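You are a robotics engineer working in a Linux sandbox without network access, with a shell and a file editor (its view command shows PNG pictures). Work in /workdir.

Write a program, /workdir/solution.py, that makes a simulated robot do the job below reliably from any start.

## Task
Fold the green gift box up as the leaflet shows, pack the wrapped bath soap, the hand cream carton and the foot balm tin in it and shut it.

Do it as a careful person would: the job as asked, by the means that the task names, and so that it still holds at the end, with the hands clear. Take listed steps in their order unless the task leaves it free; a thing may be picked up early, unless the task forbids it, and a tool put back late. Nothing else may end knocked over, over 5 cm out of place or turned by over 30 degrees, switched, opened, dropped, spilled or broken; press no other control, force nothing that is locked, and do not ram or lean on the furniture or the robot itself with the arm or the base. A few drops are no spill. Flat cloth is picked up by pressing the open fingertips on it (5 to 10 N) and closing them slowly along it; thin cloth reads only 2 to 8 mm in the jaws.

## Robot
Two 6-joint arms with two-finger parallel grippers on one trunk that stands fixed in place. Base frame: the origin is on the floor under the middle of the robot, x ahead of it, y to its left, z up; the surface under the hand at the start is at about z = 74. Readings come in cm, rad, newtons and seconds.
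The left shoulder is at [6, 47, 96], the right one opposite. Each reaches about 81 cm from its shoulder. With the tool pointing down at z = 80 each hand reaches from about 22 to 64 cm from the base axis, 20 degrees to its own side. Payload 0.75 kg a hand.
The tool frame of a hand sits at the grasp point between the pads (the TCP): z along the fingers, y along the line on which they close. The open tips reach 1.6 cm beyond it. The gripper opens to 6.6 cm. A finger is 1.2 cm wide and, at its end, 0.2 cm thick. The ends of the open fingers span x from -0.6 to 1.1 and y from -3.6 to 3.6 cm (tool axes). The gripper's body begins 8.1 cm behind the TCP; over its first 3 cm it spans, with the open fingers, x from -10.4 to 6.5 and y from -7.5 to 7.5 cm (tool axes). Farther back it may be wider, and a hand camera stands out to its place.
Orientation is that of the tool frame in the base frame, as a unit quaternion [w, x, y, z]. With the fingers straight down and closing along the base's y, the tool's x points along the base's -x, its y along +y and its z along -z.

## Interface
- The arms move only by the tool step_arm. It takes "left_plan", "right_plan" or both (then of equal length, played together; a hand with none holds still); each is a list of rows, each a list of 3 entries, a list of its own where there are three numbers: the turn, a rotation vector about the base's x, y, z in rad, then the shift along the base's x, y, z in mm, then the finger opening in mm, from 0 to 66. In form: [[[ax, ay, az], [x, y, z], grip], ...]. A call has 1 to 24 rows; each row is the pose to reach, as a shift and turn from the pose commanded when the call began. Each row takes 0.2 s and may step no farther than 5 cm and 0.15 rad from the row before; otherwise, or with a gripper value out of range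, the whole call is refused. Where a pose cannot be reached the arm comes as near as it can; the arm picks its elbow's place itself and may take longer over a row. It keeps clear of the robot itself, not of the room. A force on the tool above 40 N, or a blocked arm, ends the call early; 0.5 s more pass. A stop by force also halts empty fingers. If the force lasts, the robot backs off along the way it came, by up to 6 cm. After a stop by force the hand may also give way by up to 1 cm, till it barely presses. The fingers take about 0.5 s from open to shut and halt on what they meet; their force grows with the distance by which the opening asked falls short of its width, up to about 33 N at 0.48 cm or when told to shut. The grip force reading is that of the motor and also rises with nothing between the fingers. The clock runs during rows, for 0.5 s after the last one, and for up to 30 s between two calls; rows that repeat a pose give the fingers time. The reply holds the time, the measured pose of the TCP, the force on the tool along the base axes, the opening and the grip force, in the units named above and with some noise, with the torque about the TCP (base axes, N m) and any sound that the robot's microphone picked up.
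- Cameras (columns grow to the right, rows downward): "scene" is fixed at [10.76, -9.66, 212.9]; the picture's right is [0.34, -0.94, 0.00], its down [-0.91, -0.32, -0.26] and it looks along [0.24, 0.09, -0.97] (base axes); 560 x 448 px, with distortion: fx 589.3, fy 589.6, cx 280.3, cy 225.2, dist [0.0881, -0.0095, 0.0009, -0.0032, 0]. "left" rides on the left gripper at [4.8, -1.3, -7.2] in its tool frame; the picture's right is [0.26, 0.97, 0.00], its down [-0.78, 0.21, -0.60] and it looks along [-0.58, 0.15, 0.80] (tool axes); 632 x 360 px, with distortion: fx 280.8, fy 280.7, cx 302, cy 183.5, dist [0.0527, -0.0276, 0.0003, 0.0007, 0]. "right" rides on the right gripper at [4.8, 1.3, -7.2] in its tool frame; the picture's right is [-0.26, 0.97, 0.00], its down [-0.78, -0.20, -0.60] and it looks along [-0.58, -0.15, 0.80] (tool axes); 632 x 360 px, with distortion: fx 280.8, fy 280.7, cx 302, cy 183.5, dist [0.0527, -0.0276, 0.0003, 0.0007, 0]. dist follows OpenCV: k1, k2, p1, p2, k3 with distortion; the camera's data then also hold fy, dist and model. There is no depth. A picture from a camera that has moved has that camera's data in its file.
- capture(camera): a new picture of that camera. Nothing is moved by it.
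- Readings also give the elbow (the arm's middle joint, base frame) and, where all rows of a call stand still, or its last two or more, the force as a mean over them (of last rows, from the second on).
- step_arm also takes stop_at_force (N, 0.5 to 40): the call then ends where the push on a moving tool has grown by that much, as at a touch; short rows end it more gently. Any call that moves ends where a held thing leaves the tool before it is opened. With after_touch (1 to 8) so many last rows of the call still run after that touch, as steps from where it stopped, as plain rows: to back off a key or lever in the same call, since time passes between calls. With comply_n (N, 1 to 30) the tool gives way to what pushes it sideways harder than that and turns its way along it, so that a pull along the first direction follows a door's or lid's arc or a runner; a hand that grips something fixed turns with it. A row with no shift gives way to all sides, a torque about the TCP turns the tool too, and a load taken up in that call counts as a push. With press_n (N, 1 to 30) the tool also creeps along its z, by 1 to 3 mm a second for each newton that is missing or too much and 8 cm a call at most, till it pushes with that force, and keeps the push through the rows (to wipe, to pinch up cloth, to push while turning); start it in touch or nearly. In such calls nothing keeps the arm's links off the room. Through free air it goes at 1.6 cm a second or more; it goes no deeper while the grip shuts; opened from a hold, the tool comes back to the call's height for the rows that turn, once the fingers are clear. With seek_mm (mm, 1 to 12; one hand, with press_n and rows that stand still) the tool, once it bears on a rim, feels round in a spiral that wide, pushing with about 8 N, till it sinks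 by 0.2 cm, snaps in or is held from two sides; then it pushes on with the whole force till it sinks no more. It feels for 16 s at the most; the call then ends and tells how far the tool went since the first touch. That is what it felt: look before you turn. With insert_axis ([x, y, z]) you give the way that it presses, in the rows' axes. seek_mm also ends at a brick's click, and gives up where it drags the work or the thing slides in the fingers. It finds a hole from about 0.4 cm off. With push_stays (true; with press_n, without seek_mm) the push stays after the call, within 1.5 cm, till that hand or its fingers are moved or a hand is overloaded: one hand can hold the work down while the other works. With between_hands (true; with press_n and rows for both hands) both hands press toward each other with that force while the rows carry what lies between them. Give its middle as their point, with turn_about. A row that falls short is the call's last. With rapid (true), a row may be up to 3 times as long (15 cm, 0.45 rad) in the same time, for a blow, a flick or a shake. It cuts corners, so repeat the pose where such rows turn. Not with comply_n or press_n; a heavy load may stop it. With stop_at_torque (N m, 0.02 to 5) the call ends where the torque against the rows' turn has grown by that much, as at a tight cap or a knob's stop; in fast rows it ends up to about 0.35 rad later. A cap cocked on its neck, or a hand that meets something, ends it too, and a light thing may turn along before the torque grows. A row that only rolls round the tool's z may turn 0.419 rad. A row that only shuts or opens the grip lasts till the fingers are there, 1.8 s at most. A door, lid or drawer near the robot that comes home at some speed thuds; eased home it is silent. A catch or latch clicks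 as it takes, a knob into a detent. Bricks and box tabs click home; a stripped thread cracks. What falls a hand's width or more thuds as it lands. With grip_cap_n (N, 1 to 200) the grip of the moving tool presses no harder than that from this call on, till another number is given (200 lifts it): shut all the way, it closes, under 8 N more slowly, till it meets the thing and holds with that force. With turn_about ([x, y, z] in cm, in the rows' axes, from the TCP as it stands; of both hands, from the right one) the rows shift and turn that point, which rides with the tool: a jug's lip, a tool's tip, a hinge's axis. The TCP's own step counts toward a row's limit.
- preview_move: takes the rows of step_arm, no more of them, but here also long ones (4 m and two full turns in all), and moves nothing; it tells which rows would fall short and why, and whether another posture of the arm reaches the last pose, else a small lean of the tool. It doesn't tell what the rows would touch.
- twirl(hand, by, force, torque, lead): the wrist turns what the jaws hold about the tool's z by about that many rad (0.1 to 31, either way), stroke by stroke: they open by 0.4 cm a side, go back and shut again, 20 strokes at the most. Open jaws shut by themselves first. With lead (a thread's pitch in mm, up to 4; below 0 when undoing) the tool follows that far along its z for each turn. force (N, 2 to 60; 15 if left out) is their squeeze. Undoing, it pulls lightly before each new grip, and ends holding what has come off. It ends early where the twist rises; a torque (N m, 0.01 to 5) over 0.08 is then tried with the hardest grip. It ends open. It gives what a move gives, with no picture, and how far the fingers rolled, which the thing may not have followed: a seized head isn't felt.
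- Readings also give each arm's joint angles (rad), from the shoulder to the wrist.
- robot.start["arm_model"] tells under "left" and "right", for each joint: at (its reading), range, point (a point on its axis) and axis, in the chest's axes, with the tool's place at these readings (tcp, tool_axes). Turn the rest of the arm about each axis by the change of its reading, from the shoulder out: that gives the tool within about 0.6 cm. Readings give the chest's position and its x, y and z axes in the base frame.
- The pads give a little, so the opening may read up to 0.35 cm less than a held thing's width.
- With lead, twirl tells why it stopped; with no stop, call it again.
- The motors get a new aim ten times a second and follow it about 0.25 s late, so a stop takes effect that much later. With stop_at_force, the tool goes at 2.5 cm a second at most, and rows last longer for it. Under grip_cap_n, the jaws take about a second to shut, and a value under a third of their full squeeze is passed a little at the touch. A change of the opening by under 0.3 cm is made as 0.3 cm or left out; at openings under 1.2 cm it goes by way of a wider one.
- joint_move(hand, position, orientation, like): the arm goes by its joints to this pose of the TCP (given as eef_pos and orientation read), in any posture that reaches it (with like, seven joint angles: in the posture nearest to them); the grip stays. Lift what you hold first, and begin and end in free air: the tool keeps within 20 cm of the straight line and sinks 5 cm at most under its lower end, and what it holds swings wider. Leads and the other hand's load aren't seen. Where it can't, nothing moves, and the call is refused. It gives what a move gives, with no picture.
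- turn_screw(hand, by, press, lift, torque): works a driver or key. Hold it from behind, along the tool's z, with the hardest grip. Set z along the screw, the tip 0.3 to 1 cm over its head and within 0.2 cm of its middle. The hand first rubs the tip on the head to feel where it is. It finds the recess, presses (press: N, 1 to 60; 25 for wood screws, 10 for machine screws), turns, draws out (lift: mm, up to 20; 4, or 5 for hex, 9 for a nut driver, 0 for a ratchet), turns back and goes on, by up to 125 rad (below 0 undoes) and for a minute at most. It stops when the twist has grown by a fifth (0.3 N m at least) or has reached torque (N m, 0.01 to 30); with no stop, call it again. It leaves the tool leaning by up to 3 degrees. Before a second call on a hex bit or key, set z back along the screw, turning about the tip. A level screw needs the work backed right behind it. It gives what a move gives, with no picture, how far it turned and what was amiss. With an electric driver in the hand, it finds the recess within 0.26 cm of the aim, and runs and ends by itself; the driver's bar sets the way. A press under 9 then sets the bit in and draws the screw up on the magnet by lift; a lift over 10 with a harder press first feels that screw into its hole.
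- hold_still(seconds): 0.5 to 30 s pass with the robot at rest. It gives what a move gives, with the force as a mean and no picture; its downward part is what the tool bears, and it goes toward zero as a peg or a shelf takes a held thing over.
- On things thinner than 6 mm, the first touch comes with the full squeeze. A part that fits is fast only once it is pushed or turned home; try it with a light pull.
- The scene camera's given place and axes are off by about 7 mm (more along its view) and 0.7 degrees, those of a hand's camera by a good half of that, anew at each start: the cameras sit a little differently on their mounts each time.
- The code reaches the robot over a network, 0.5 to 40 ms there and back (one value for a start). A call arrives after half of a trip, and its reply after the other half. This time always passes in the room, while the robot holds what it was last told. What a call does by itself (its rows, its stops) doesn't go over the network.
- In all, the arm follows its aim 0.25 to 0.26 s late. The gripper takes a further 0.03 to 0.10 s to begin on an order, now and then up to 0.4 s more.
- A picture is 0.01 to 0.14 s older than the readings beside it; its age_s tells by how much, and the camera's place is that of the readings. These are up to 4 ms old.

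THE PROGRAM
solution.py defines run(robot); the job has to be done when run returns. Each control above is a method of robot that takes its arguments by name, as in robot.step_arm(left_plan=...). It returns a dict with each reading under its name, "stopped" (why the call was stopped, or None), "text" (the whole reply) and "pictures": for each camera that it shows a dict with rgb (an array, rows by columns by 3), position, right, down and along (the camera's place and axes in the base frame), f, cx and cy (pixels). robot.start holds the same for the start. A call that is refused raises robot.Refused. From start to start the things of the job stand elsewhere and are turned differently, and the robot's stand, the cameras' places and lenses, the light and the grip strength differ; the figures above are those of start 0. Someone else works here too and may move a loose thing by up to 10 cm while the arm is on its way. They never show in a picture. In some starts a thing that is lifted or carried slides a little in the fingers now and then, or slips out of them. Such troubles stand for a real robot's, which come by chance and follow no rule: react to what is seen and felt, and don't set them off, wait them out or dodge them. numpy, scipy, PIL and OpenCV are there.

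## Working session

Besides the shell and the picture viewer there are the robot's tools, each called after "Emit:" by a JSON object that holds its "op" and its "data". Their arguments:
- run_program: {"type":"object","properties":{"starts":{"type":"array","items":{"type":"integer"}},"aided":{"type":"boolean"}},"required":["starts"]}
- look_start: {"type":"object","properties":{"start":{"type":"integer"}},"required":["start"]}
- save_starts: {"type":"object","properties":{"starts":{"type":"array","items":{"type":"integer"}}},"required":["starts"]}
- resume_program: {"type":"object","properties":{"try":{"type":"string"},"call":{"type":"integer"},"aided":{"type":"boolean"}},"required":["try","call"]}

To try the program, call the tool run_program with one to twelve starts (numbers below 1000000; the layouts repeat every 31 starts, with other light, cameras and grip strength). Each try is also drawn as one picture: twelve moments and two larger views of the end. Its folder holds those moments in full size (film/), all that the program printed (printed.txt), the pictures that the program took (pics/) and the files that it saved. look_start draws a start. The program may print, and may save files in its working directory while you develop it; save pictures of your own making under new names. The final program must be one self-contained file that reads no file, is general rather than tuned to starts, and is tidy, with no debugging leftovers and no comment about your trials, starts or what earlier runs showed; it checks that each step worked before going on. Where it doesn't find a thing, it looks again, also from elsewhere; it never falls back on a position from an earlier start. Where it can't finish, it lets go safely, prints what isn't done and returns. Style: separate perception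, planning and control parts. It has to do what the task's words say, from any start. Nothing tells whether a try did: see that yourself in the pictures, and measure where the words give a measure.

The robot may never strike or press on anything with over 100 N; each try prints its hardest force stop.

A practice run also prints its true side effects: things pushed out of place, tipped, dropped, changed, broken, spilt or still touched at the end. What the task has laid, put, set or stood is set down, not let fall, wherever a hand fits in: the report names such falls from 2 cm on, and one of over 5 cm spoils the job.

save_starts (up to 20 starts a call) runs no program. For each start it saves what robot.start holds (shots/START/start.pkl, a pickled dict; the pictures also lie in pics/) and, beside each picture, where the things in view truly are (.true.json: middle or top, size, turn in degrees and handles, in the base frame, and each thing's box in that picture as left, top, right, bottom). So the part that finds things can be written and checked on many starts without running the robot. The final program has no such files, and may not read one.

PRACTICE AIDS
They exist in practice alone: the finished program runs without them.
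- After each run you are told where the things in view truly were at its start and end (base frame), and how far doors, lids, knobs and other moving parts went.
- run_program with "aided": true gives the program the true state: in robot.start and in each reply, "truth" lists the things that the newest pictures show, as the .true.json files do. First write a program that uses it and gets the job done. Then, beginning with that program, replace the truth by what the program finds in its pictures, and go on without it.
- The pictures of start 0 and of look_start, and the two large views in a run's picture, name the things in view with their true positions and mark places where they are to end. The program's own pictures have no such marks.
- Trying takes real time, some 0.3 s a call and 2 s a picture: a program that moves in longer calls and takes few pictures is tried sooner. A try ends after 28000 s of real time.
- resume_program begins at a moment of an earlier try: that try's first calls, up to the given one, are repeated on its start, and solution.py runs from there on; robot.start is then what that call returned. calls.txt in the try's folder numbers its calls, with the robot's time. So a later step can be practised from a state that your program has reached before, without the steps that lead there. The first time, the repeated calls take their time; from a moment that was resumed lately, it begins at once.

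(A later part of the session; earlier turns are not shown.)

View /workdir/tmp/v.png

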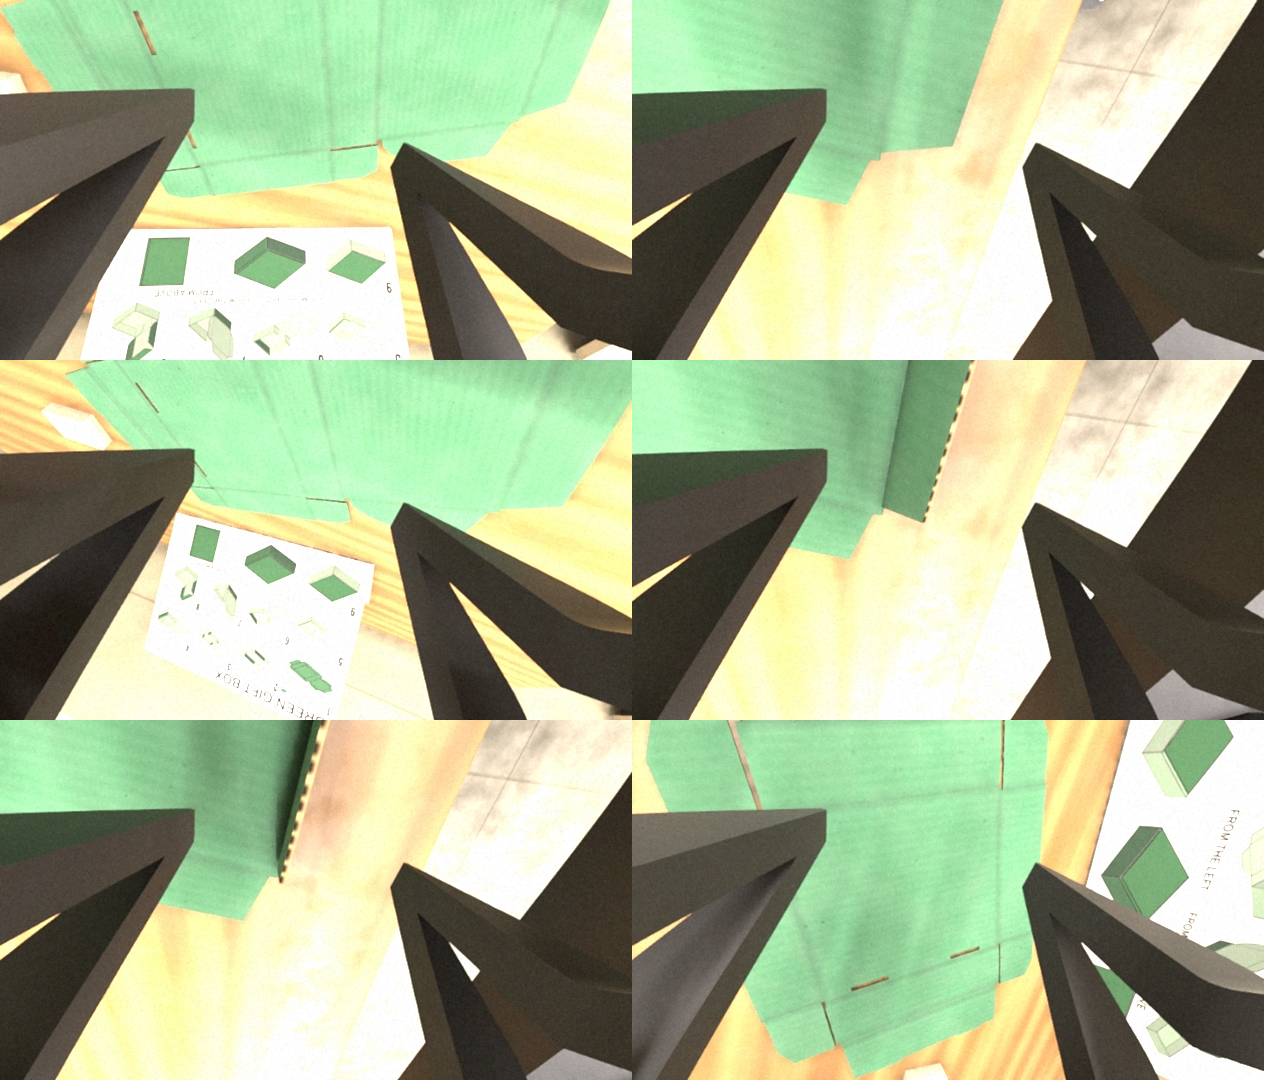

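Emit:
{"op": "run_program", "data": {"starts": [465,466,467,468,469,470,471,473,474,475,476,477]}}

```text
start 465: the program ran to its end; ended at 1451 s after 755 calls; force stops 0; side effects: none; picture: runs/155_start465/film.png
truly, at the start (base frame, cm): green gift box middle [40.7, 4.2, 74.1], turned 21.0 degrees; wrapped bath soap middle [64.0, -24.0, 75.1], turned 92.0 degrees; green gift box inside top [40.6, 4.4, 74.3], turned 21.0 degrees; hand cream carton middle [50.7, -21.6, 75.1], turned 21.0 degrees; foot balm tin middle [45.2, -30.0, 75.1], turned -66.0 degrees; green gift box back wall middle [36.6, 14.8, 74.1], turned to -0.0 degrees (shut 90.0, open 0.0); green gift box left back ear middle [25.2, 10.3, 74.1], turned to 0.0 degrees (shut 90.0, open 0.0); green gift box left side middle [29.2, -0.2, 74.1], turned to 0.0 degrees (shut 90.0, open 0.0); green gift box lid middle [32.7, 24.9, 74.1], turned to -0.0 degrees (shut 90.0, open 0.0); green gift box left lid wing middle [22.1, 21.1, 74.1], turned to 0.0 degrees (shut 90.0, open 0.0); green gift box right back ear middle [48.1, 19.2, 74.1], turned to 0.0 degrees (shut 90.0, open 0.0); green gift box right side middle [52.2, 8.7, 74.1], turned to 0.0 degrees (shut 90.0, open 0.0); green gift box front wall middle [44.8, -6.3, 74.1], turned to -0.0 degrees (shut 90.0, open 0.0); green gift box left front ear middle [33.3, -10.7, 74.1], turned to -0.0 degrees (shut 90.0, open 0.0); green gift box right lid wing middle [43.1, 29.2, 74.1], turned to 0.0 degrees (shut 90.0, open 0.0); green gift box inner wall middle [46.9, -11.9, 74.1], turned to -0.0 degrees (shut 90.0, open 0.0)
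truly, at the end (base frame, cm): green gift box middle [37.9, 0.7, 74.1], turned -1.0 degrees; wrapped bath soap middle [40.6, -1.3, 75.4], turned 89.0 degrees; green gift box inside top [37.9, 0.9, 74.3], turned -1.0 degrees; foot balm tin middle [40.0, 5.8, 75.4], turned 148.0 degrees; green gift box wall top middle [37.7, -7.7, 79.5], turned to 85.9 degrees (shut 90.0, open 0.0); green gift box back wall middle [38.1, 9.4, 76.8], turned to 88.2 degrees (shut 90.0, open 0.0); green gift box front wall middle [37.7, -8.0, 76.8], turned to 89.5 degrees (shut 90.0, open 0.0); green gift box inner wall middle [37.7, -7.3, 76.9], turned to 93.3 degrees (shut 90.0, open 0.0); green gift box lid flap middle [37.7, -6.8, 76.6], turned to 85.7 degrees (shut 90.0, open 0.0); green gift box right front ear middle [44.4, -7.8, 76.8], turned to 89.6 degrees (shut 90.0, open 0.0); green gift box right back ear middle [44.8, 8.9, 76.8], turned to 89.5 degrees (shut 90.0, open 0.0)
truly, parts that move: green gift box back wall turns from 90 (shut) to 0 (open) degrees: -0 at the start, -1.5 to 90.6 on the way, 88.2 at the end; green gift box left back ear turns from 90 (shut) to 0 (open) degrees: 0 at the start, -1.2 to 161.5 on the way, 89.5 at the end; green gift box left side turns from 90 (shut) to 0 (open) degrees: 0 at the start, 0 to 139.6 on the way, 89.6 at the end; green gift box lid turns from 90 (shut) to 0 (open) degrees: -0 at the start, -1 to 94.1 on the way, 94.1 at the end; green gift box left lid wing turns from 90 (shut) to 0 (open) degrees: 0 at the start, 0 to 156.7 on the way, 89.2 at the end; green gift box right back ear turns from 90 (shut) to 0 (open) degrees: 0 at the start, -26 to 158.5 on the way, 89.5 at the end; green gift box right side turns from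 90 (shut) to 0 (open) degrees: 0 at the start, 0 to 145 on the way, 89.6 at the end; green gift box front wall turns from 90 (shut) to 0 (open) degrees: -0 at the start, -0.1 to 90.6 on the way, 89.5 at the end
The box is folded, packed and shut.

start 466: the program ran to its end; ended at 1384 s after 756 calls; force stops 1, the hardest at 40 N; side effects: none; picture: runs/155_start466/film.png
truly, at the start (base frame, cm): green gift box middle [38.9, 23.2, 74.1], turned 32.0 degrees; wrapped bath soap middle [62.7, -11.3, 75.1], turned 172.0 degrees; green gift box inside top [38.8, 23.4, 74.3], turned 32.0 degrees; hand cream carton middle [31.5, -20.0, 75.1], turned 122.0 degrees; foot balm tin middle [52.0, -3.4, 75.1], turned 112.0 degrees; green gift box left side middle [28.4, 16.7, 74.1], turned to 0.0 degrees (shut 90.0, open 0.0); green gift box front wall middle [44.9, 13.6, 74.1], turned to -0.0 degrees (shut 90.0, open 0.0); green gift box left front ear middle [34.4, 7.1, 74.1], turned to -0.0 degrees (shut 90.0, open 0.0); green gift box wall top middle [46.5, 11.1, 74.1], turned to -0.0 degrees (shut 90.0, open 0.0); green gift box back wall middle [32.9, 32.8, 74.1], turned to -0.0 degrees (shut 90.0, open 0.0); green gift box left back ear middle [22.5, 26.2, 74.1], turned to 0.0 degrees (shut 90.0, open 0.0); green gift box right side middle [49.3, 29.7, 74.1], turned to 0.0 degrees (shut 90.0, open 0.0); green gift box inner wall middle [48.0, 8.6, 74.1], turned to -0.0 degrees (shut 90.0, open 0.0); green gift box right front ear middle [55.3, 20.2, 74.1], turned to -0.0 degrees (shut 90.0, open 0.0); green gift box right back ear middle [43.4, 39.3, 74.1], turned to 0.0 degrees (shut 90.0, open 0.0); green gift box lid middle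 [27.2, 42.0, 74.1], turned to -0.0 degrees (shut 90.0, open 0.0)
truly, at the end (base frame, cm): green gift box middle [35.7, 0.0, 74.1], turned -10.0 degrees; wrapped bath soap middle [38.1, -3.5, 75.4], turned -99.0 degrees; foot balm tin middle [38.2, 4.8, 75.4], turned 42.0 degrees; green gift box wall top middle [34.3, -8.3, 79.5], turned to 87.4 degrees (shut 90.0, open 0.0); green gift box right front ear middle [41.0, -9.4, 76.8], turned to 89.6 degrees (shut 90.0, open 0.0); green gift box front wall middle [34.3, -8.6, 76.8], turned to 89.5 degrees (shut 90.0, open 0.0); green gift box back wall middle [37.2, 8.6, 76.8], turned to 88.3 degrees (shut 90.0, open 0.0); green gift box inner wall middle [34.4, -7.9, 76.9], turned to 91.8 degrees (shut 90.0, open 0.0); green gift box lid flap middle [34.5, -7.5, 76.6], turned to 85.9 degrees (shut 90.0, open 0.0); green gift box right back ear middle [43.8, 7.1, 76.8], turned to 89.5 degrees (shut 90.0, open 0.0)
truly, parts that move: green gift box left side turns from 90 (shut) to 0 (open) degrees: 0 at the start, 0 to 143.6 on the way, 89.6 at the end; green gift box front wall turns from 90 (shut) to 0 (open) degrees: -0 at the start, -0.2 to 90.6 on the way, 89.5 at the end; green gift box left front ear turns from 90 (shut) to 0 (open) degrees: -0 at the start, -20.6 to 161 on the way, 89.6 at the end; green gift box wall top turns from 90 (shut) to 0 (open) degrees: -0 at the start, -0.1 to 92.2 on the way, 87.4 at the end; green gift box back wall turns from 90 (shut) to 0 (open) degrees: -0 at the start, -1.6 to 90.6 on the way, 88.3 at the end; green gift box left back ear turns from 90 (shut) to 0 (open) degrees: 0 at the start, -20.6 to 159.9 on the way, 89.5 at the end; green gift box right side turns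 from 90 (shut) to 0 (open) degrees: 0 at the start, 0 to 145.8 on the way, 89.6 at the end; green gift box inner wall turns from 90 (shut) to 0 (open) degrees: -0 at the start, -0.1 to 114.6 on the way, 91.8 at the end
Trying again: a move was stopped: stopped in row 11 (left hand): the force on the tool passed its limit at 40 N (the readings are from after the stop); the commanded pose is now the measured one.
The box is folded, packed and shut.

start 467: the program ran to its end; ended at 1353 s after 728 calls; force stops 0; side effects: none; picture: runs/155_start467/film.png
truly, at the start (base frame, cm): green gift box middle [47.3, 13.9, 74.1], turned -14.0 degrees; wrapped bath soap middle [66.0, -12.6, 75.1], turned -178.0 degrees; green gift box inside top [47.4, 14.0, 74.3], turned -14.0 degrees; hand cream carton middle [42.0, -30.0, 75.1], turned -179.0 degrees; foot balm tin middle [48.8, -15.0, 75.1], turned -153.0 degrees; green gift box left side middle [35.4, 16.9, 74.1], turned to 0.0 degrees (shut 90.0, open 0.0); green gift box left front ear middle [32.6, 6.0, 74.1], turned to -0.0 degrees (shut 90.0, open 0.0); green gift box left back ear middle [38.2, 27.8, 74.1], turned to 0.0 degrees (shut 90.0, open 0.0); green gift box front wall middle [44.5, 2.9, 74.1], turned to -0.0 degrees (shut 90.0, open 0.0); green gift box wall top middle [43.8, 0.0, 74.1], turned to -0.0 degrees (shut 90.0, open 0.0); green gift box inner wall middle [43.1, -2.8, 74.1], turned to -0.0 degrees (shut 90.0, open 0.0); green gift box back wall middle [50.1, 24.9, 74.1], turned to -0.0 degrees (shut 90.0, open 0.0); green gift box left lid wing middle [41.9, 38.4, 74.1], turned to 0.0 degrees (shut 90.0, open 0.0); green gift box right side middle [59.3,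 10.8, 74.1], turned to 0.0 degrees (shut 90.0, open 0.0); green gift box right front ear middle [56.5, -0.1, 74.1], turned to -0.0 degrees (shut 90.0, open 0.0); green gift box lid middle [52.8, 35.3, 74.1], turned to 0.0 degrees (shut 90.0, open 0.0)
truly, at the end (base frame, cm): green gift box middle [35.2, 0.4, 74.1], turned -8.0 degrees; wrapped bath soap middle [37.2, -2.4, 75.4], turned -97.0 degrees; foot balm tin middle [37.8, 5.2, 75.4], turned -129.0 degrees; green gift box wall top middle [34.1, -7.9, 79.5], turned to 82.9 degrees (shut 90.0, open 0.0); green gift box front wall middle [34.0, -8.2, 76.8], turned to 89.5 degrees (shut 90.0, open 0.0); green gift box right front ear middle [40.7, -8.7, 76.8], turned to 89.6 degrees (shut 90.0, open 0.0); green gift box back wall middle [36.4, 9.1, 76.8], turned to 87.7 degrees (shut 90.0, open 0.0); green gift box inner wall middle [34.1, -7.5, 76.9], turned to 96.3 degrees (shut 90.0, open 0.0); green gift box lid flap middle [34.2, -7.0, 76.8], turned to 85.9 degrees (shut 90.0, open 0.0); green gift box right back ear middle [43.0, 7.8, 76.8], turned to 89.5 degrees (shut 90.0, open 0.0)
truly, parts that move: green gift box left side turns from 90 (shut) to 0 (open) degrees: 0 at the start, 0 to 147.6 on the way, 89.6 at the end; green gift box left front ear turns from 90 (shut) to 0 (open) degrees: -0 at the start, -29.1 to 160.3 on the way, 89.6 at the end; green gift box left back ear turns from 90 (shut) to 0 (open) degrees: 0 at the start, -29 to 159.4 on the way, 89.5 at the end; green gift box front wall turns from 90 (shut) to 0 (open) degrees: -0 at the start, -0.1 to 91.4 on the way, 89.5 at the end; green gift box wall top turns from 90 (shut) to 0 (open) degrees: -0 at the start, -0.1 to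 83.7 on the way, 82.9 at the end; green gift box inner wall turns from 90 (shut) to 0 (open) degrees: -0 at the start, -0.1 to 120 on the way, 96.3 at the end; green gift box back wall turns from 90 (shut) to 0 (open) degrees: -0 at the start, -1.1 to 90.5 on the way, 87.7 at the end; green gift box left lid wing turns from 90 (shut) to 0 (open) degrees: 0 at the start, 0 to 159.4 on the way, 89.1 at the end
The box is folded, packed and shut.

start 468: the program ran to its end; ended at 1402 s after 777 calls; force stops 1, the hardest at 40 N; side effects: none; picture: runs/155_start468/film.png
truly, at the start (base frame, cm): green gift box middle [50.2, 25.0, 74.1], turned 18.0 degrees; wrapped bath soap middle [47.2, -24.5, 75.1], turned -108.0 degrees; green gift box inside top [50.1, 25.1, 74.3], turned 18.0 degrees; hand cream carton middle [37.0, -9.6, 75.1], turned -70.0 degrees; foot balm tin middle [55.0, -13.0, 75.1], turned 26.0 degrees; green gift box left side middle [38.5, 21.2, 74.1], turned to 0.0 degrees (shut 90.0, open 0.0); green gift box left front ear middle [42.0, 10.5, 74.1], turned to -0.0 degrees (shut 90.0, open 0.0); green gift box left back ear middle [35.0, 31.9, 74.1], turned to 0.0 degrees (shut 90.0, open 0.0); green gift box front wall middle [53.7, 14.2, 74.1], turned to -0.0 degrees (shut 90.0, open 0.0); green gift box wall top middle [54.6, 11.4, 74.1], turned to -0.0 degrees (shut 90.0, open 0.0); green gift box back wall middle [46.7, 35.7, 74.1], turned to -0.0 degrees (shut 90.0, open 0.0); green gift box inner wall middle [55.5, 8.6, 74.1], turned to -0.0 degrees (shut 90.0, open 0.0); green gift box left lid wing middle [32.5, 42.9, 74.1], turned to 0.0 degrees (shut 90.0, open 0.0); green gift box right side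 middle [61.9, 28.8, 74.1], turned to 0.0 degrees (shut 90.0, open 0.0); green gift box lid middle [43.3, 46.0, 74.1], turned to 0.0 degrees (shut 90.0, open 0.0); green gift box right front ear middle [65.4, 18.1, 74.1], turned to -0.0 degrees (shut 90.0, open 0.0)
truly, at the end (base frame, cm): green gift box middle [37.2, -0.6, 74.1], turned -9.0 degrees; wrapped bath soap middle [39.4, -3.5, 75.4], turned 80.0 degrees; foot balm tin middle [39.8, 4.2, 75.4], turned -124.0 degrees; green gift box wall top middle [35.9, -8.8, 79.5], turned to 86.7 degrees (shut 90.0, open 0.0); green gift box front wall middle [35.9, -9.1, 76.8], turned to 89.5 degrees (shut 90.0, open 0.0); green gift box right front ear middle [42.6, -9.9, 76.8], turned to 89.6 degrees (shut 90.0, open 0.0); green gift box inner wall middle [36.0, -8.4, 76.9], turned to 92.5 degrees (shut 90.0, open 0.0); green gift box lid flap middle [36.0, -8.0, 76.8], turned to 86.0 degrees (shut 90.0, open 0.0); green gift box back wall middle [38.6, 8.1, 76.8], turned to 87.7 degrees (shut 90.0, open 0.0); green gift box right back ear middle [45.2, 6.6, 76.8], turned to 89.5 degrees (shut 90.0, open 0.0)
truly, parts that move: green gift box left side turns from 90 (shut) to 0 (open) degrees: 0 at the start, 0 to 143.5 on the way, 89.6 at the end; green gift box left front ear turns from 90 (shut) to 0 (open) degrees: -0 at the start, -19.6 to 159.6 on the way, 89.6 at the end; green gift box left back ear turns from 90 (shut) to 0 (open) degrees: 0 at the start, -19.6 to 160.5 on the way, 89.5 at the end; green gift box front wall turns from 90 (shut) to 0 (open) degrees: -0 at the start, -0.1 to 90.5 on the way, 89.5 at the end; green gift box wall top turns from 90 (shut) to 0 (open) degrees: -0 at the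 start, -0.1 to 94.4 on the way, 86.7 at the end; green gift box back wall turns from 90 (shut) to 0 (open) degrees: -0 at the start, -0.9 to 90.5 on the way, 87.7 at the end; green gift box inner wall turns from 90 (shut) to 0 (open) degrees: -0 at the start, -0.1 to 110.6 on the way, 92.5 at the end; green gift box left lid wing turns from 90 (shut) to 0 (open) degrees: 0 at the start, 0 to 161.4 on the way, 89.4 at the end
Trying again: a move was stopped: stopped in row 9 (left hand): the force on the tool passed its limit at 40 N (the readings are from after the stop); the commanded pose is now the measured one.
The box is folded, packed and shut.

start 469: the program ran to its end; ended at 1371 s after 735 calls; force stops 0; side effects: none; picture: runs/155_start469/film.png
truly, at the start (base frame, cm): green gift box middle [42.7, 12.9, 74.1], turned 13.0 degrees; wrapped bath soap middle [57.4, -27.0, 75.1], turned 100.0 degrees; green gift box inside top [42.7, 13.0, 74.3], turned 13.0 degrees; hand cream carton middle [37.3, -25.2, 75.1], turned -78.0 degrees; foot balm tin middle [57.9, -15.3, 75.1], turned 105.0 degrees; green gift box left side middle [30.7, 10.1, 74.1], turned to 0.0 degrees (shut 90.0, open 0.0); green gift box left back ear middle [28.1, 21.0, 74.1], turned to 0.0 degrees (shut 90.0, open 0.0); green gift box left front ear middle [33.3, -0.9, 74.1], turned to -0.0 degrees (shut 90.0, open 0.0); green gift box back wall middle [40.1, 23.9, 74.1], turned to -0.0 degrees (shut 90.0, open 0.0); green gift box front wall middle [45.3, 1.8, 74.1], turned to -0.0 degrees (shut 90.0, open 0.0); green gift box wall top middle [46.0, -1.1, 74.1], turned to -0.0 degrees (shut 90.0, open 0.0); green gift box inner wall middle [46.6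, -3.9, 74.1], turned to -0.0 degrees (shut 90.0, open 0.0); green gift box right side middle [54.7, 15.7, 74.1], turned to 0.0 degrees (shut 90.0, open 0.0); green gift box left lid wing middle [26.6, 32.2, 74.1], turned to 0.0 degrees (shut 90.0, open 0.0); green gift box lid middle [37.6, 34.4, 74.1], turned to -0.0 degrees (shut 90.0, open 0.0); green gift box right back ear middle [52.1, 26.6, 74.1], turned to 0.0 degrees (shut 90.0, open 0.0)
truly, at the end (base frame, cm): green gift box middle [37.9, -1.0, 74.1], turned -6.0 degrees; wrapped bath soap middle [40.0, -3.8, 75.4], turned 84.0 degrees; foot balm tin middle [40.1, 4.1, 75.4], turned -169.0 degrees; green gift box wall top middle [37.0, -9.3, 79.5], turned to 85.9 degrees (shut 90.0, open 0.0); green gift box front wall middle [36.9, -9.6, 76.8], turned to 89.5 degrees (shut 90.0, open 0.0); green gift box inner wall middle [37.0, -8.9, 76.9], turned to 93.3 degrees (shut 90.0, open 0.0); green gift box lid flap middle [37.1, -8.4, 77.3], turned to 87.5 degrees (shut 90.0, open 0.0); green gift box right front ear middle [43.7, -10.0, 76.8], turned to 89.6 degrees (shut 90.0, open 0.0); green gift box back wall middle [38.9, 7.7, 76.8], turned to 87.6 degrees (shut 90.0, open 0.0)
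truly, parts that move: green gift box left side turns from 90 (shut) to 0 (open) degrees: 0 at the start, 0 to 148.5 on the way, 89.6 at the end; green gift box left back ear turns from 90 (shut) to 0 (open) degrees: 0 at the start, -32.9 to 160.3 on the way, 89.5 at the end; green gift box left front ear turns from 90 (shut) to 0 (open) degrees: -0 at the start, -33 to 161.9 on the way, 89.6 at the end; green gift box back wall turns from 90 (shut) to 0 (open) degrees: -0 at the start, -0.7 to 90.5 on the way, 87.6 at the end; green gift box front wall turns from 90 (shut) to 0 (open) degrees: -0 at the start, -0.3 to 90.7 on the way, 89.5 at the end; green gift box wall top turns from 90 (shut) to 0 (open) degrees: -0 at the start, -0.2 to 96 on the way, 85.9 at the end; green gift box inner wall turns from 90 (shut) to 0 (open) degrees: -0 at the start, -0.1 to 110.6 on the way, 93.3 at the end; green gift box right side turns from 90 (shut) to 0 (open) degrees: 0 at the start, 0 to 143.6 on the way, 89.6 at the end
Trying again: a move was stopped: stopped in row 1 (left hand): the held thing left the tool; the commanded pose is now the measured one.
The box is folded, packed and shut.

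start 470: the program ran to its end; ended at 1316 s after 719 calls; force stops 0; side effects: none; picture: runs/155_start470/film.png
truly, at the start (base frame, cm): green gift box middle [38.0, 3.6, 74.1], turned 27.0 degrees; wrapped bath soap middle [50.9, -31.3, 75.1], turned -172.0 degrees; green gift box inside top [37.9, 3.8, 74.3], turned 27.0 degrees; hand cream carton middle [37.6, -39.4, 75.1], turned 121.0 degrees; foot balm tin middle [40.6, -24.5, 75.1], turned 101.0 degrees; green gift box left side middle [27.0, -1.9, 74.1], turned to 0.0 degrees (shut 90.0, open 0.0); green gift box back wall middle [32.9, 13.7, 74.1], turned to -0.0 degrees (shut 90.0, open 0.0); green gift box front wall middle [43.1, -6.5, 74.1], turned to -0.0 degrees (shut 90.0, open 0.0); green gift box left back ear middle [21.9, 8.1, 74.1], turned to 0.0 degrees (shut 90.0, open 0.0); green gift box right side middle [49.0, 9.1, 74.1], turned to -0.0 degrees (shut 90.0, open 0.0); green gift box left front ear middle [32.0, -12.0, 74.1], turned to -0.0 degrees (shut 90.0, open 0.0); green gift box wall top middle [44.4, -9.2, 74.1], turned to -0.0 degrees (shut 90.0, open 0.0); green gift box right back ear middle [43.9, 19.2, 74.1], turned to 0.0 degrees (shut 90.0, open 0.0); green gift box inner wall middle [45.7, -11.8, 74.1], turned to -0.0 degrees (shut 90.0, open 0.0); green gift box right front ear middle [54.0, -0.9, 74.1], turned to -0.0 degrees (shut 90.0, open 0.0); green gift box lid middle [28.1, 23.4, 74.1], turned to -0.0 degrees (shut 90.0, open 0.0)
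truly, at the end (base frame, cm): green gift box middle [34.6, -0.3, 74.1], turned -9.0 degrees; wrapped bath soap middle [36.7, -3.4, 75.4], turned -99.0 degrees; foot balm tin middle [37.1, 4.8, 75.4], turned -65.0 degrees; green gift box wall top middle [33.3, -8.5, 79.5], turned to 86.1 degrees (shut 90.0, open 0.0); green gift box front wall middle [33.2, -8.8, 76.8], turned to 89.5 degrees (shut 90.0, open 0.0); green gift box right front ear middle [39.9, -9.6, 76.8], turned to 89.6 degrees (shut 90.0, open 0.0); green gift box inner wall middle [33.3, -8.1, 76.9], turned to 93.1 degrees (shut 90.0, open 0.0); green gift box back wall middle [36.1, 8.4, 76.8], turned to 88.1 degrees (shut 90.0, open 0.0); green gift box lid flap middle [33.4, -7.7, 76.6], turned to 85.7 degrees (shut 90.0, open 0.0); green gift box right back ear middle [42.7, 6.9, 76.8], turned to 89.5 degrees (shut 90.0, open 0.0)
truly, parts that move: green gift box left side turns from 90 (shut) to 0 (open) degrees: 0 at the start, 0 to 150.5 on the way, 89.6 at the end; green gift box back wall turns from 90 (shut) to 0 (open) degrees: -0 at the start, -0.9 to 90.5 on the way, 88.1 at the end; green gift box front wall turns from 90 (shut) to 0 (open) degrees: -0 at the start, -0.1 to 90.5 on the way, 89.5 at the end; green gift box left back ear turns from 90 (shut) to 0 (open) degrees: 0 at the start, -40.6 to 160.6 on the way, 89.5 at the end; green gift box right side turns from 90 (shut) to 0 (open) degrees: -0 at the start, -0 to 142.4 on the way, 89.6 at the end; green gift box left front ear turns from 90 (shut) to 0 (open) degrees: -0 at the start, -40.7 to 162.2 on the way, 89.6 at the end; green gift box wall top turns from 90 (shut) to 0 (open) degrees: -0 at the start, -0.1 to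 86.6 on the way, 86.1 at the end; green gift box right back ear turns from 90 (shut) to 0 (open) degrees: 0 at the start, -17 to 158.9 on the way, 89.5 at the end
The box is folded, packed and shut.

start 471: the program ran to its end; ended at 1331 s after 721 calls; force stops 1, the hardest at 40 N; side effects: none; picture: runs/155_start471/film.png
truly, at the start (base frame, cm): green gift box middle [40.2, 26.1, 74.1], turned 16.0 degrees; wrapped bath soap middle [45.4, -5.7, 75.1], turned 22.0 degrees; green gift box inside top [40.2, 26.3, 74.3], turned 16.0 degrees; hand cream carton middle [28.1, -1.1, 75.1], turned 148.0 degrees; foot balm tin middle [34.6, -12.2, 75.1], turned 27.0 degrees; green gift box left side middle [28.4, 22.8, 74.1], turned to 0.0 degrees (shut 90.0, open 0.0); green gift box left front ear middle [31.4, 12.0, 74.1], turned to -0.0 degrees (shut 90.0, open 0.0); green gift box left back ear middle [25.4, 33.7, 74.1], turned to 0.0 degrees (shut 90.0, open 0.0); green gift box front wall middle [43.3, 15.2, 74.1], turned to -0.0 degrees (shut 90.0, open 0.0); green gift box back wall middle [37.2, 37.1, 74.1], turned to -0.0 degrees (shut 90.0, open 0.0); green gift box wall top middle [44.1, 12.4, 74.1], turned to -0.0 degrees (shut 90.0, open 0.0); green gift box inner wall middle [44.9, 9.5, 74.1], turned to -0.0 degrees (shut 90.0, open 0.0); green gift box right side middle [52.1, 29.5, 74.1], turned to 0.0 degrees (shut 90.0, open 0.0); green gift box right front ear middle [55.1, 18.6, 74.1], turned to -0.0 degrees (shut 90.0, open 0.0); green gift box right back ear middle [49.0, 40.3, 74.1], turned to 0.0 degrees (shut 90.0, open 0.0); green gift box left lid wing middle [23.3, 44.8, 74.1], turned to 0.0 degrees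 (shut 90.0, open 0.0)
truly, at the end (base frame, cm): green gift box middle [35.8, 0.2, 74.1], turned -7.0 degrees; wrapped bath soap middle [37.9, -2.9, 75.4], turned 83.0 degrees; foot balm tin middle [38.1, 4.8, 75.4], turned -38.0 degrees; green gift box wall top middle [34.7, -8.1, 79.5], turned to 87.8 degrees (shut 90.0, open 0.0); leaflet middle [67.7, 31.4, 87.3], turned -88.0 degrees; green gift box front wall middle [34.7, -8.4, 76.8], turned to 89.5 degrees (shut 90.0, open 0.0); green gift box right front ear middle [41.4, -8.9, 76.8], turned to 89.6 degrees (shut 90.0, open 0.0); green gift box back wall middle [36.9, 8.9, 76.8], turned to 88.0 degrees (shut 90.0, open 0.0); green gift box inner wall middle [34.8, -7.7, 76.9], turned to 91.4 degrees (shut 90.0, open 0.0); green gift box lid flap middle [34.8, -7.2, 76.6], turned to 85.6 degrees (shut 90.0, open 0.0); green gift box right back ear middle [43.5, 7.7, 76.8], turned to 89.5 degrees (shut 90.0, open 0.0)
truly, parts that move: green gift box left side turns from 90 (shut) to 0 (open) degrees: 0 at the start, 0 to 144.2 on the way, 89.6 at the end; green gift box left front ear turns from 90 (shut) to 0 (open) degrees: -0 at the start, -24.9 to 160.5 on the way, 89.6 at the end; green gift box left back ear turns from 90 (shut) to 0 (open) degrees: 0 at the start, -24.9 to 158.6 on the way, 89.5 at the end; green gift box front wall turns from 90 (shut) to 0 (open) degrees: -0 at the start, -0.1 to 90.5 on the way, 89.5 at the end; green gift box back wall turns from 90 (shut) to 0 (open) degrees: -0 at the start, -2 to 90.5 on the way, 88 at the end; green gift box wall top turns from 90 (shut) to 0 (open) degrees: -0 at the start, -0.1 to 88 on the way, 87.8 at the end; green gift box inner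 wall turns from 90 (shut) to 0 (open) degrees: -0 at the start, -0.1 to 105.1 on the way, 91.4 at the end; green gift box right side turns from 90 (shut) to 0 (open) degrees: 0 at the start, 0 to 144.1 on the way, 89.6 at the end
Trying again: a move was stopped: stopped in row 10 (left hand): the force on the tool passed its limit at 40 N (the readings are from after the stop); the commanded pose is now the measured one.
The box is folded, packed and shut.

start 473: the program ran to its end; ended at 1437 s after 807 calls; force stops 2, the hardest at 40 N; side effects: none; picture: runs/155_start473/film.png
truly, at the start (base frame, cm): green gift box middle [31.1, 22.9, 74.1], turned 2.0 degrees; wrapped bath soap middle [57.0, -13.3, 75.1], turned 51.0 degrees; green gift box inside top [31.1, 23.1, 74.3], turned 2.0 degrees; hand cream carton middle [27.3, -12.5, 75.1], turned 58.0 degrees; foot balm tin middle [37.2, 0.1, 75.1], turned -174.0 degrees; green gift box right side middle [43.4, 23.3, 74.1], turned to 0.0 degrees (shut 90.0, open 0.0); green gift box front wall middle [31.5, 11.6, 74.1], turned to -0.0 degrees (shut 90.0, open 0.0); green gift box right front ear middle [43.7, 12.1, 74.1], turned to -0.0 degrees (shut 90.0, open 0.0); green gift box wall top middle [31.6, 8.6, 74.1], turned to -0.0 degrees (shut 90.0, open 0.0); green gift box back wall middle [30.7, 34.2, 74.1], turned to -0.0 degrees (shut 90.0, open 0.0); green gift box right back ear middle [43.0, 34.6, 74.1], turned to 0.0 degrees (shut 90.0, open 0.0); green gift box inner wall middle [31.7, 5.7, 74.1], turned to -0.0 degrees (shut 90.0, open 0.0); green gift box left side middle [18.8, 22.5, 74.1], turned to 0.0 degrees (shut 90.0, open 0.0); green gift box left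 front ear middle [19.2, 11.2, 74.1], turned to -0.0 degrees (shut 90.0, open 0.0); leaflet middle [62.9, 27.7, 87.3], turned -91.0 degrees; green gift box left back ear middle [18.4, 33.7, 74.1], turned to 0.0 degrees (shut 90.0, open 0.0)
truly, at the end (base frame, cm): green gift box middle [40.5, -1.5, 74.1], turned 11.0 degrees; wrapped bath soap middle [43.4, -2.7, 75.4], turned -79.0 degrees; foot balm tin middle [41.5, 4.3, 75.4], turned -164.0 degrees; leaflet middle [62.9, 27.7, 87.3], turned -91.0 degrees; green gift box wall top middle [42.1, -9.7, 79.5], turned to 86.5 degrees (shut 90.0, open 0.0); green gift box front wall middle [42.2, -10.0, 76.8], turned to 89.5 degrees (shut 90.0, open 0.0); green gift box inner wall middle [42.0, -9.3, 76.9], turned to 92.7 degrees (shut 90.0, open 0.0); green gift box lid flap middle [41.9, -8.9, 76.6], turned to 85.9 degrees (shut 90.0, open 0.0); green gift box back wall middle [38.8, 7.1, 76.8], turned to 88.3 degrees (shut 90.0, open 0.0); green gift box right back ear middle [45.5, 8.0, 76.8], turned to 89.5 degrees (shut 90.0, open 0.0); green gift box right front ear middle [48.7, -8.4, 76.8], turned to 89.6 degrees (shut 90.0, open 0.0)
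truly, parts that move: green gift box right side turns from 90 (shut) to 0 (open) degrees: 0 at the start, 0 to 145.2 on the way, 89.6 at the end; green gift box front wall turns from 90 (shut) to 0 (open) degrees: -0 at the start, -0.1 to 90.6 on the way, 89.5 at the end; green gift box right front ear turns from 90 (shut) to 0 (open) degrees: -0 at the start, -24.7 to 161.3 on the way, 89.6 at the end; green gift box wall top turns from 90 (shut) to 0 (open) degrees: -0 at the start, -0.1 to 86.6 on the way, 86.5 at the end; green gift box back wall turns from 90 (shut) to 0 (open) degrees: -0 at the start, -1.4 to 90.7 on the way, 88.3 at the end; green gift box right back ear turns from 90 (shut) to 0 (open) degrees: 0 at the start, -24.7 to 157.9 on the way, 89.5 at the end; green gift box inner wall turns from 90 (shut) to 0 (open) degrees: -0 at the start, -0.1 to 113.1 on the way, 92.7 at the end; green gift box left side turns from 90 (shut) to 0 (open) degrees: 0 at the start, 0 to 146.7 on the way, 89.6 at the end
Trying again: a move was stopped: stopped in row 7 (left hand): the force on the tool passed its limit at 40 N (the readings are from after the stop); the commanded pose is now the measured one.
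Trying again: a move was stopped: stopped in row 10 (right hand): the force on the tool passed its limit at 40 N (the readings are from after the stop); the commanded pose is now the measured one.
The box is folded, packed and shut.

start 474: the program ran to its end; ended at 1358 s after 750 calls; force stops 1, the hardest at 40 N; side effects: none; picture: runs/155_start474/film.png
truly, at the start (base frame, cm): green gift box middle [42.3, 9.1, 74.1], turned -9.0 degrees; wrapped bath soap middle [57.9, -26.6, 75.1], turned -97.0 degrees; green gift box inside top [42.3, 9.2, 74.3], turned -9.0 degrees; hand cream carton middle [44.4, -17.0, 75.1], turned 7.0 degrees; foot balm tin middle [37.0, -38.7, 75.1], turned -144.0 degrees; green gift box left front ear middle [28.4, -0.1, 74.1], turned to -0.0 degrees (shut 90.0, open 0.0); green gift box left side middle [30.1, 11.0, 74.1], turned to 0.0 degrees (shut 90.0, open 0.0); green gift box front wall middle [40.5, -2.1, 74.1], turned to -0.0 degrees (shut 90.0, open 0.0); green gift box wall top middle [40.0, -5.1, 74.1], turned to -0.0 degrees (shut 90.0, open 0.0); green gift box inner wall middle [39.6, -8.0, 74.1], turned to -0.0 degrees (shut 90.0, open 0.0); green gift box left back ear middle [31.9, 22.1, 74.1], turned to 0.0 degrees (shut 90.0, open 0.0); green gift box back wall middle [44.0, 20.3, 74.1], turned to -0.0 degrees (shut 90.0, open 0.0); green gift box right front ear middle [52.7, -4.0, 74.1], turned to -0.0 degrees (shut 90.0, open 0.0); green gift box right side middle [54.4, 7.2, 74.1], turned to 0.0 degrees (shut 90.0, open 0.0)
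truly, at the end (base frame, cm): green gift box middle [36.1, 1.4, 74.1], turned -9.0 degrees; wrapped bath soap middle [38.4, -1.5, 75.4], turned -98.0 degrees; foot balm tin middle [38.6, 6.7, 75.4], turned 152.0 degrees; green gift box wall top middle [34.8, -6.8, 79.5], turned to 85.9 degrees (shut 90.0, open 0.0); green gift box back wall middle [37.4, 10.1, 76.8], turned to 87.6 degrees (shut 90.0, open 0.0); green gift box front wall middle [34.8, -7.2, 76.8], turned to 89.5 degrees (shut 90.0, open 0.0); green gift box right front ear middle [41.5, -7.8, 76.8], turned to 89.6 degrees (shut 90.0, open 0.0); green gift box inner wall middle [34.9, -6.5, 76.9], turned to 93.4 degrees (shut 90.0, open 0.0); green gift box lid flap middle [35.0, -6.0, 77.3], turned to 87.5 degrees (shut 90.0, open 0.0); green gift box right back ear middle [44.0, 8.7, 76.8], turned to 89.5 degrees (shut 90.0, open 0.0)
truly, parts that move: green gift box left front ear turns from 90 (shut) to 0 (open) degrees: -0 at the start, -20 to 161.1 on the way, 89.6 at the end; green gift box left side turns from 90 (shut) to 0 (open) degrees: 0 at the start, 0 to 143.7 on the way, 89.6 at the end; green gift box front wall turns from 90 (shut) to 0 (open) degrees: -0 at the start, -0.1 to 90.6 on the way, 89.5 at the end; green gift box wall top turns from 90 (shut) to 0 (open) degrees: -0 at the start, -0.2 to 96.4 on the way, 85.9 at the end; green gift box inner wall turns from 90 (shut) to 0 (open) degrees: -0 at the start, -0.1 to 114.9 on the way, 93.4 at the end; green gift box left back ear turns from 90 (shut) to 0 (open) degrees: 0 at the start, -19.9 to 159.5 on the way, 89.5 at the end; green gift box back wall turns from 90 (shut) to 0 (open) degrees: -0 at the start, -1.1 to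 90.6 on the way, 87.6 at the end; green gift box right front ear turns from 90 (shut) to 0 (open) degrees: -0 at the start, -24.6 to 160.5 on the way, 89.6 at the end
Trying again: a move was stopped: stopped in row 1 (left hand): the held thing left the tool; the commanded pose is now the measured one.
Trying again: a move was stopped: stopped in row 14 (left hand): the force on the tool passed its limit at 40 N (the readings are from after the stop); the commanded pose is now the measured one.
The box is folded, packed and shut.

start 475: the program ran to its end; ended at 1386 s after 738 calls; force stops 0; side effects: none; picture: runs/155_start475/film.png
truly, at the start (base frame, cm): green gift box middle [48.7, -2.7, 74.1], turned 17.0 degrees; wrapped bath soap middle [24.2, -23.0, 75.1], turned -16.0 degrees; green gift box inside top [48.6, -2.5, 74.3], turned 17.0 degrees; hand cream carton middle [23.7, -12.9, 75.1], turned -51.0 degrees; foot balm tin middle [36.2, -25.9, 75.1], turned -175.0 degrees; green gift box left back ear middle [33.7, 4.6, 74.2], turned to 0.0 degrees (shut 90.0, open 0.0); green gift box left side middle [36.9, -6.2, 74.1], turned to -0.0 degrees (shut 90.0, open 0.0); green gift box left lid wing middle [31.4, 15.7, 74.2], turned to 0.0 degrees (shut 90.0, open 0.0); green gift box back wall middle [45.4, 8.2, 74.1], turned to 0.0 degrees (shut 90.0, open 0.0); green gift box left front ear middle [40.1, -17.0, 74.2], turned to -0.0 degrees (shut 90.0, open 0.0); green gift box lid middle [42.3, 18.5, 74.1], turned to -0.0 degrees (shut 90.0, open 0.0); green gift box front wall middle [51.9, -13.5, 74.1], turned to -0.0 degrees (shut 90.0, open 0.0); green gift box wall top middle [52.8, -16.4, 74.1], turned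 to 0.0 degrees (shut 90.0, open 0.0); green gift box inner wall middle [53.6, -19.2, 74.1], turned to 0.0 degrees (shut 90.0, open 0.0); green gift box right back ear middle [57.2, 11.7, 74.1], turned to 0.0 degrees (shut 90.0, open 0.0); green gift box lid flap middle [39.4, 28.5, 74.1], turned to 0.0 degrees (shut 90.0, open 0.0)
truly, at the end (base frame, cm): green gift box middle [39.0, -0.8, 74.1], turned -5.0 degrees; wrapped bath soap middle [41.4, -3.2, 75.4], turned -95.0 degrees; foot balm tin middle [41.2, 3.9, 75.4], turned 55.0 degrees; green gift box wall top middle [38.3, -9.1, 79.5], turned to 85.4 degrees (shut 90.0, open 0.0); green gift box front wall middle [38.3, -9.4, 76.8], turned to 89.5 degrees (shut 90.0, open 0.0); green gift box inner wall middle [38.4, -8.7, 76.9], turned to 93.8 degrees (shut 90.0, open 0.0); green gift box back wall middle [39.8, 8.0, 76.8], turned to 87.9 degrees (shut 90.0, open 0.0); green gift box lid flap middle [38.4, -8.2, 76.6], turned to 85.4 degrees (shut 90.0, open 0.0); green gift box right front ear middle [45.1, -9.6, 76.8], turned to 89.6 degrees (shut 90.0, open 0.0); green gift box right back ear middle [46.5, 7.0, 76.8], turned to 89.5 degrees (shut 90.0, open 0.0)
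truly, parts that move: green gift box left back ear turns from 90 (shut) to 0 (open) degrees: 0 at the start, -14.8 to 158.5 on the way, 89.5 at the end; green gift box left side turns from 90 (shut) to 0 (open) degrees: -0 at the start, -0 to 141.8 on the way, 89.7 at the end; green gift box left lid wing turns from 90 (shut) to 0 (open) degrees: 0 at the start, 0 to 156.4 on the way, 89 at the end; green gift box back wall turns from 90 (shut) to 0 (open) degrees: 0 at the start, -1.1 to 90.5 on the way, 87.9 at the end; green gift box left front ear turns from 90 (shut) to 0 (open) degrees: -0 at the start, -14.9 to 158.7 on the way, 89.6 at the end; green gift box lid turns from 90 (shut) to 0 (open) degrees: -0 at the start, -0.9 to 94.4 on the way, 94.4 at the end; green gift box front wall turns from 90 (shut) to 0 (open) degrees: -0 at the start, -0.1 to 90.5 on the way, 89.5 at the end; green gift box wall top turns from 90 (shut) to 0 (open) degrees: 0 at the start, -0.1 to 94 on the way, 85.4 at the end
The box is folded, packed and shut.

start 476: the program ran to its end; ended at 1392 s after 759 calls; force stops 2, the hardest at 40 N; side effects: none; picture: runs/155_start476/film.png
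truly, at the start (base frame, cm): green gift box middle [44.0, 5.3, 74.1], turned -17.0 degrees; wrapped bath soap middle [31.0, -33.9, 75.1], turned -1.0 degrees; green gift box inside top [44.0, 5.5, 74.3], turned -17.0 degrees; hand cream carton middle [45.4, -21.4, 75.1], turned -162.0 degrees; foot balm tin middle [42.1, -38.8, 75.1], turned -55.0 degrees; green gift box left side middle [32.2, 8.9, 74.1], turned to 0.0 degrees (shut 90.0, open 0.0); green gift box left front ear middle [28.9, -1.8, 74.1], turned to -0.0 degrees (shut 90.0, open 0.0); green gift box front wall middle [40.6, -5.5, 74.1], turned to -0.0 degrees (shut 90.0, open 0.0); green gift box wall top middle [39.8, -8.4, 74.1], turned to -0.0 degrees (shut 90.0, open 0.0); green gift box inner wall middle [38.9, -11.2, 74.1], turned to -0.0 degrees (shut 90.0, open 0.0); green gift box left back ear middle [35.5, 19.7, 74.1], turned to 0.0 degrees (shut 90.0, open 0.0); green gift box back wall middle [47.3, 16.1, 74.1], turned to -0.0 degrees (shut 90.0, open 0.0); green gift box right side middle [55.7, 1.7, 74.1], turned to 0.0 degrees (shut 90.0, open 0.0); green gift box right front ear middle [52.4, -9.0, 74.1], turned to -0.0 degrees (shut 90.0, open 0.0); green gift box right back ear middle [59.0, 12.5, 74.1], turned to 0.0 degrees (shut 90.0, open 0.0); green gift box left lid wing middle [39.8, 30.1, 74.1], turned to 0.0 degrees (shut 90.0, open 0.0)
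truly, at the end (base frame, cm): green gift box middle [35.5, -0.3, 74.1], turned -6.0 degrees; wrapped bath soap middle [37.6, -2.9, 75.4], turned 85.0 degrees; foot balm tin middle [37.6, 4.3, 75.4], turned -128.0 degrees; green gift box wall top middle [34.7, -8.6, 79.5], turned to 87.4 degrees (shut 90.0, open 0.0); green gift box front wall middle [34.7, -8.9, 76.8], turned to 89.5 degrees (shut 90.0, open 0.0); green gift box inner wall middle [34.8, -8.2, 76.9], turned to 91.9 degrees (shut 90.0, open 0.0); green gift box right front ear middle [41.4, -9.2, 76.8], turned to 89.6 degrees (shut 90.0, open 0.0); green gift box lid flap middle [34.8, -7.8, 77.2], turned to 87.1 degrees (shut 90.0, open 0.0); green gift box back wall middle [36.4, 8.5, 76.8], turned to 87.6 degrees (shut 90.0, open 0.0); green gift box right back ear middle [43.1, 7.4, 76.8], turned to 89.5 degrees (shut 90.0, open 0.0)
truly, parts that move: green gift box left side turns from 90 (shut) to 0 (open) degrees: 0 at the start, 0 to 148.6 on the way, 89.6 at the end; green gift box left front ear turns from 90 (shut) to 0 (open) degrees: -0 at the start, -33.1 to 160.8 on the way, 89.6 at the end; green gift box front wall turns from 90 (shut) to 0 (open) degrees: -0 at the start, -0.1 to 90.5 on the way, 89.5 at the end; green gift box wall top turns from 90 (shut) to 0 (open) degrees: -0 at the start, -0.1 to 97.3 on the way, 87.4 at the end; green gift box inner wall turns from 90 (shut) to 0 (open) degrees: -0 at the start, -0.1 to 110.1 on the way, 91.9 at the end; green gift box left back ear turns from 90 (shut) to 0 (open) degrees: 0 at the start, -33.1 to 159.5 on the way, 89.5 at the end; green gift box back wall turns from 90 (shut) to 0 (open) degrees: -0 at the start, -1.2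 to 90.6 on the way, 87.6 at the end; green gift box right side turns from 90 (shut) to 0 (open) degrees: 0 at the start, 0 to 149.1 on the way, 89.6 at the end
Trying again: a move was stopped: stopped in row 8 (left hand): the force on the tool passed its limit at 40 N (the readings are from after the stop); the commanded pose is now the measured one.
Trying again: a move was stopped: stopped in row 5 (left hand): the force on the tool passed its limit at 40 N (the readings are from after the stop); the commanded pose is now the measured one.
The box is folded, packed and shut.

start 477: the program ran to its end; ended at 1276 s after 710 calls; force stops 0; side effects: none; picture: runs/155_start477/film.png
truly, at the start (base frame, cm): green gift box middle [43.4, 11.3, 74.1], turned 27.0 degrees; wrapped bath soap middle [48.5, -22.2, 75.1], turned 102.0 degrees; green gift box inside top [43.3, 11.5, 74.3], turned 27.0 degrees; hand cream carton middle [33.1, -23.8, 75.1], turned -127.0 degrees; foot balm tin middle [39.7, -37.0, 75.1], turned 114.0 degrees; green gift box left side middle [32.4, 5.7, 74.1], turned to 0.0 degrees (shut 90.0, open 0.0); green gift box left back ear middle [27.3, 15.7, 74.1], turned to 0.0 degrees (shut 90.0, open 0.0); green gift box left front ear middle [37.5, -4.3, 74.1], turned to -0.0 degrees (shut 90.0, open 0.0); green gift box back wall middle [38.2, 21.4, 74.1], turned to -0.0 degrees (shut 90.0, open 0.0); green gift box front wall middle [48.5, 1.2, 74.1], turned to -0.0 degrees (shut 90.0, open 0.0); green gift box wall top middle [49.9, -1.4, 74.1], turned to -0.0 degrees (shut 90.0, open 0.0); green gift box inner wall middle [51.2, -4.0, 74.1], turned to -0.0 degrees (shut 90.0, open 0.0); green gift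 box right side middle [54.3, 16.9, 74.1], turned to 0.0 degrees (shut 90.0, open 0.0); green gift box left lid wing middle [23.1, 26.2, 74.1], turned to 0.0 degrees (shut 90.0, open 0.0); green gift box lid middle [33.3, 31.0, 74.1], turned to -0.0 degrees (shut 90.0, open 0.0); green gift box right back ear middle [49.2, 26.9, 74.1], turned to 0.0 degrees (shut 90.0, open 0.0)
truly, at the end (base frame, cm): green gift box middle [39.1, 0.2, 74.1], turned -7.0 degrees; wrapped bath soap middle [41.3, -2.9, 75.4], turned 83.0 degrees; green gift box wall top middle [38.1, -8.1, 79.5], turned to 86.0 degrees (shut 90.0, open 0.0); green gift box front wall middle [38.1, -8.4, 76.8], turned to 89.5 degrees (shut 90.0, open 0.0); green gift box inner wall middle [38.2, -7.7, 76.9], turned to 93.3 degrees (shut 90.0, open 0.0); green gift box back wall middle [40.2, 8.9, 76.8], turned to 88.0 degrees (shut 90.0, open 0.0); green gift box right front ear middle [44.8, -8.9, 76.8], turned to 89.6 degrees (shut 90.0, open 0.0); green gift box lid flap middle [38.2, -7.3, 76.6], turned to 85.5 degrees (shut 90.0, open 0.0)
truly, parts that move: green gift box left side turns from 90 (shut) to 0 (open) degrees: 0 at the start, 0 to 142 on the way, 89.6 at the end; green gift box left back ear turns from 90 (shut) to 0 (open) degrees: 0 at the start, -1.4 to 158 on the way, 89.5 at the end; green gift box left front ear turns from 90 (shut) to 0 (open) degrees: -0 at the start, -15.7 to 161.1 on the way, 89.6 at the end; green gift box back wall turns from 90 (shut) to 0 (open) degrees: -0 at the start, -1.2 to 90.6 on the way, 88 at the end; green gift box front wall turns from 90 (shut) to 0 (open) degrees: -0 at the start, -0.1 to 90.5 on the way, 89.5 at the end; green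 gift box wall top turns from 90 (shut) to 0 (open) degrees: -0 at the start, -0.2 to 97.8 on the way, 86 at the end; green gift box inner wall turns from 90 (shut) to 0 (open) degrees: -0 at the start, -0.1 to 112.9 on the way, 93.3 at the end; green gift box right side turns from 90 (shut) to 0 (open) degrees: 0 at the start, 0 to 145.6 on the way, 89.6 at the end
The box is folded, packed and shut.
```

```bash
cd /workdir; python3 dev/ends.py 155
```

```text
(no output)
```

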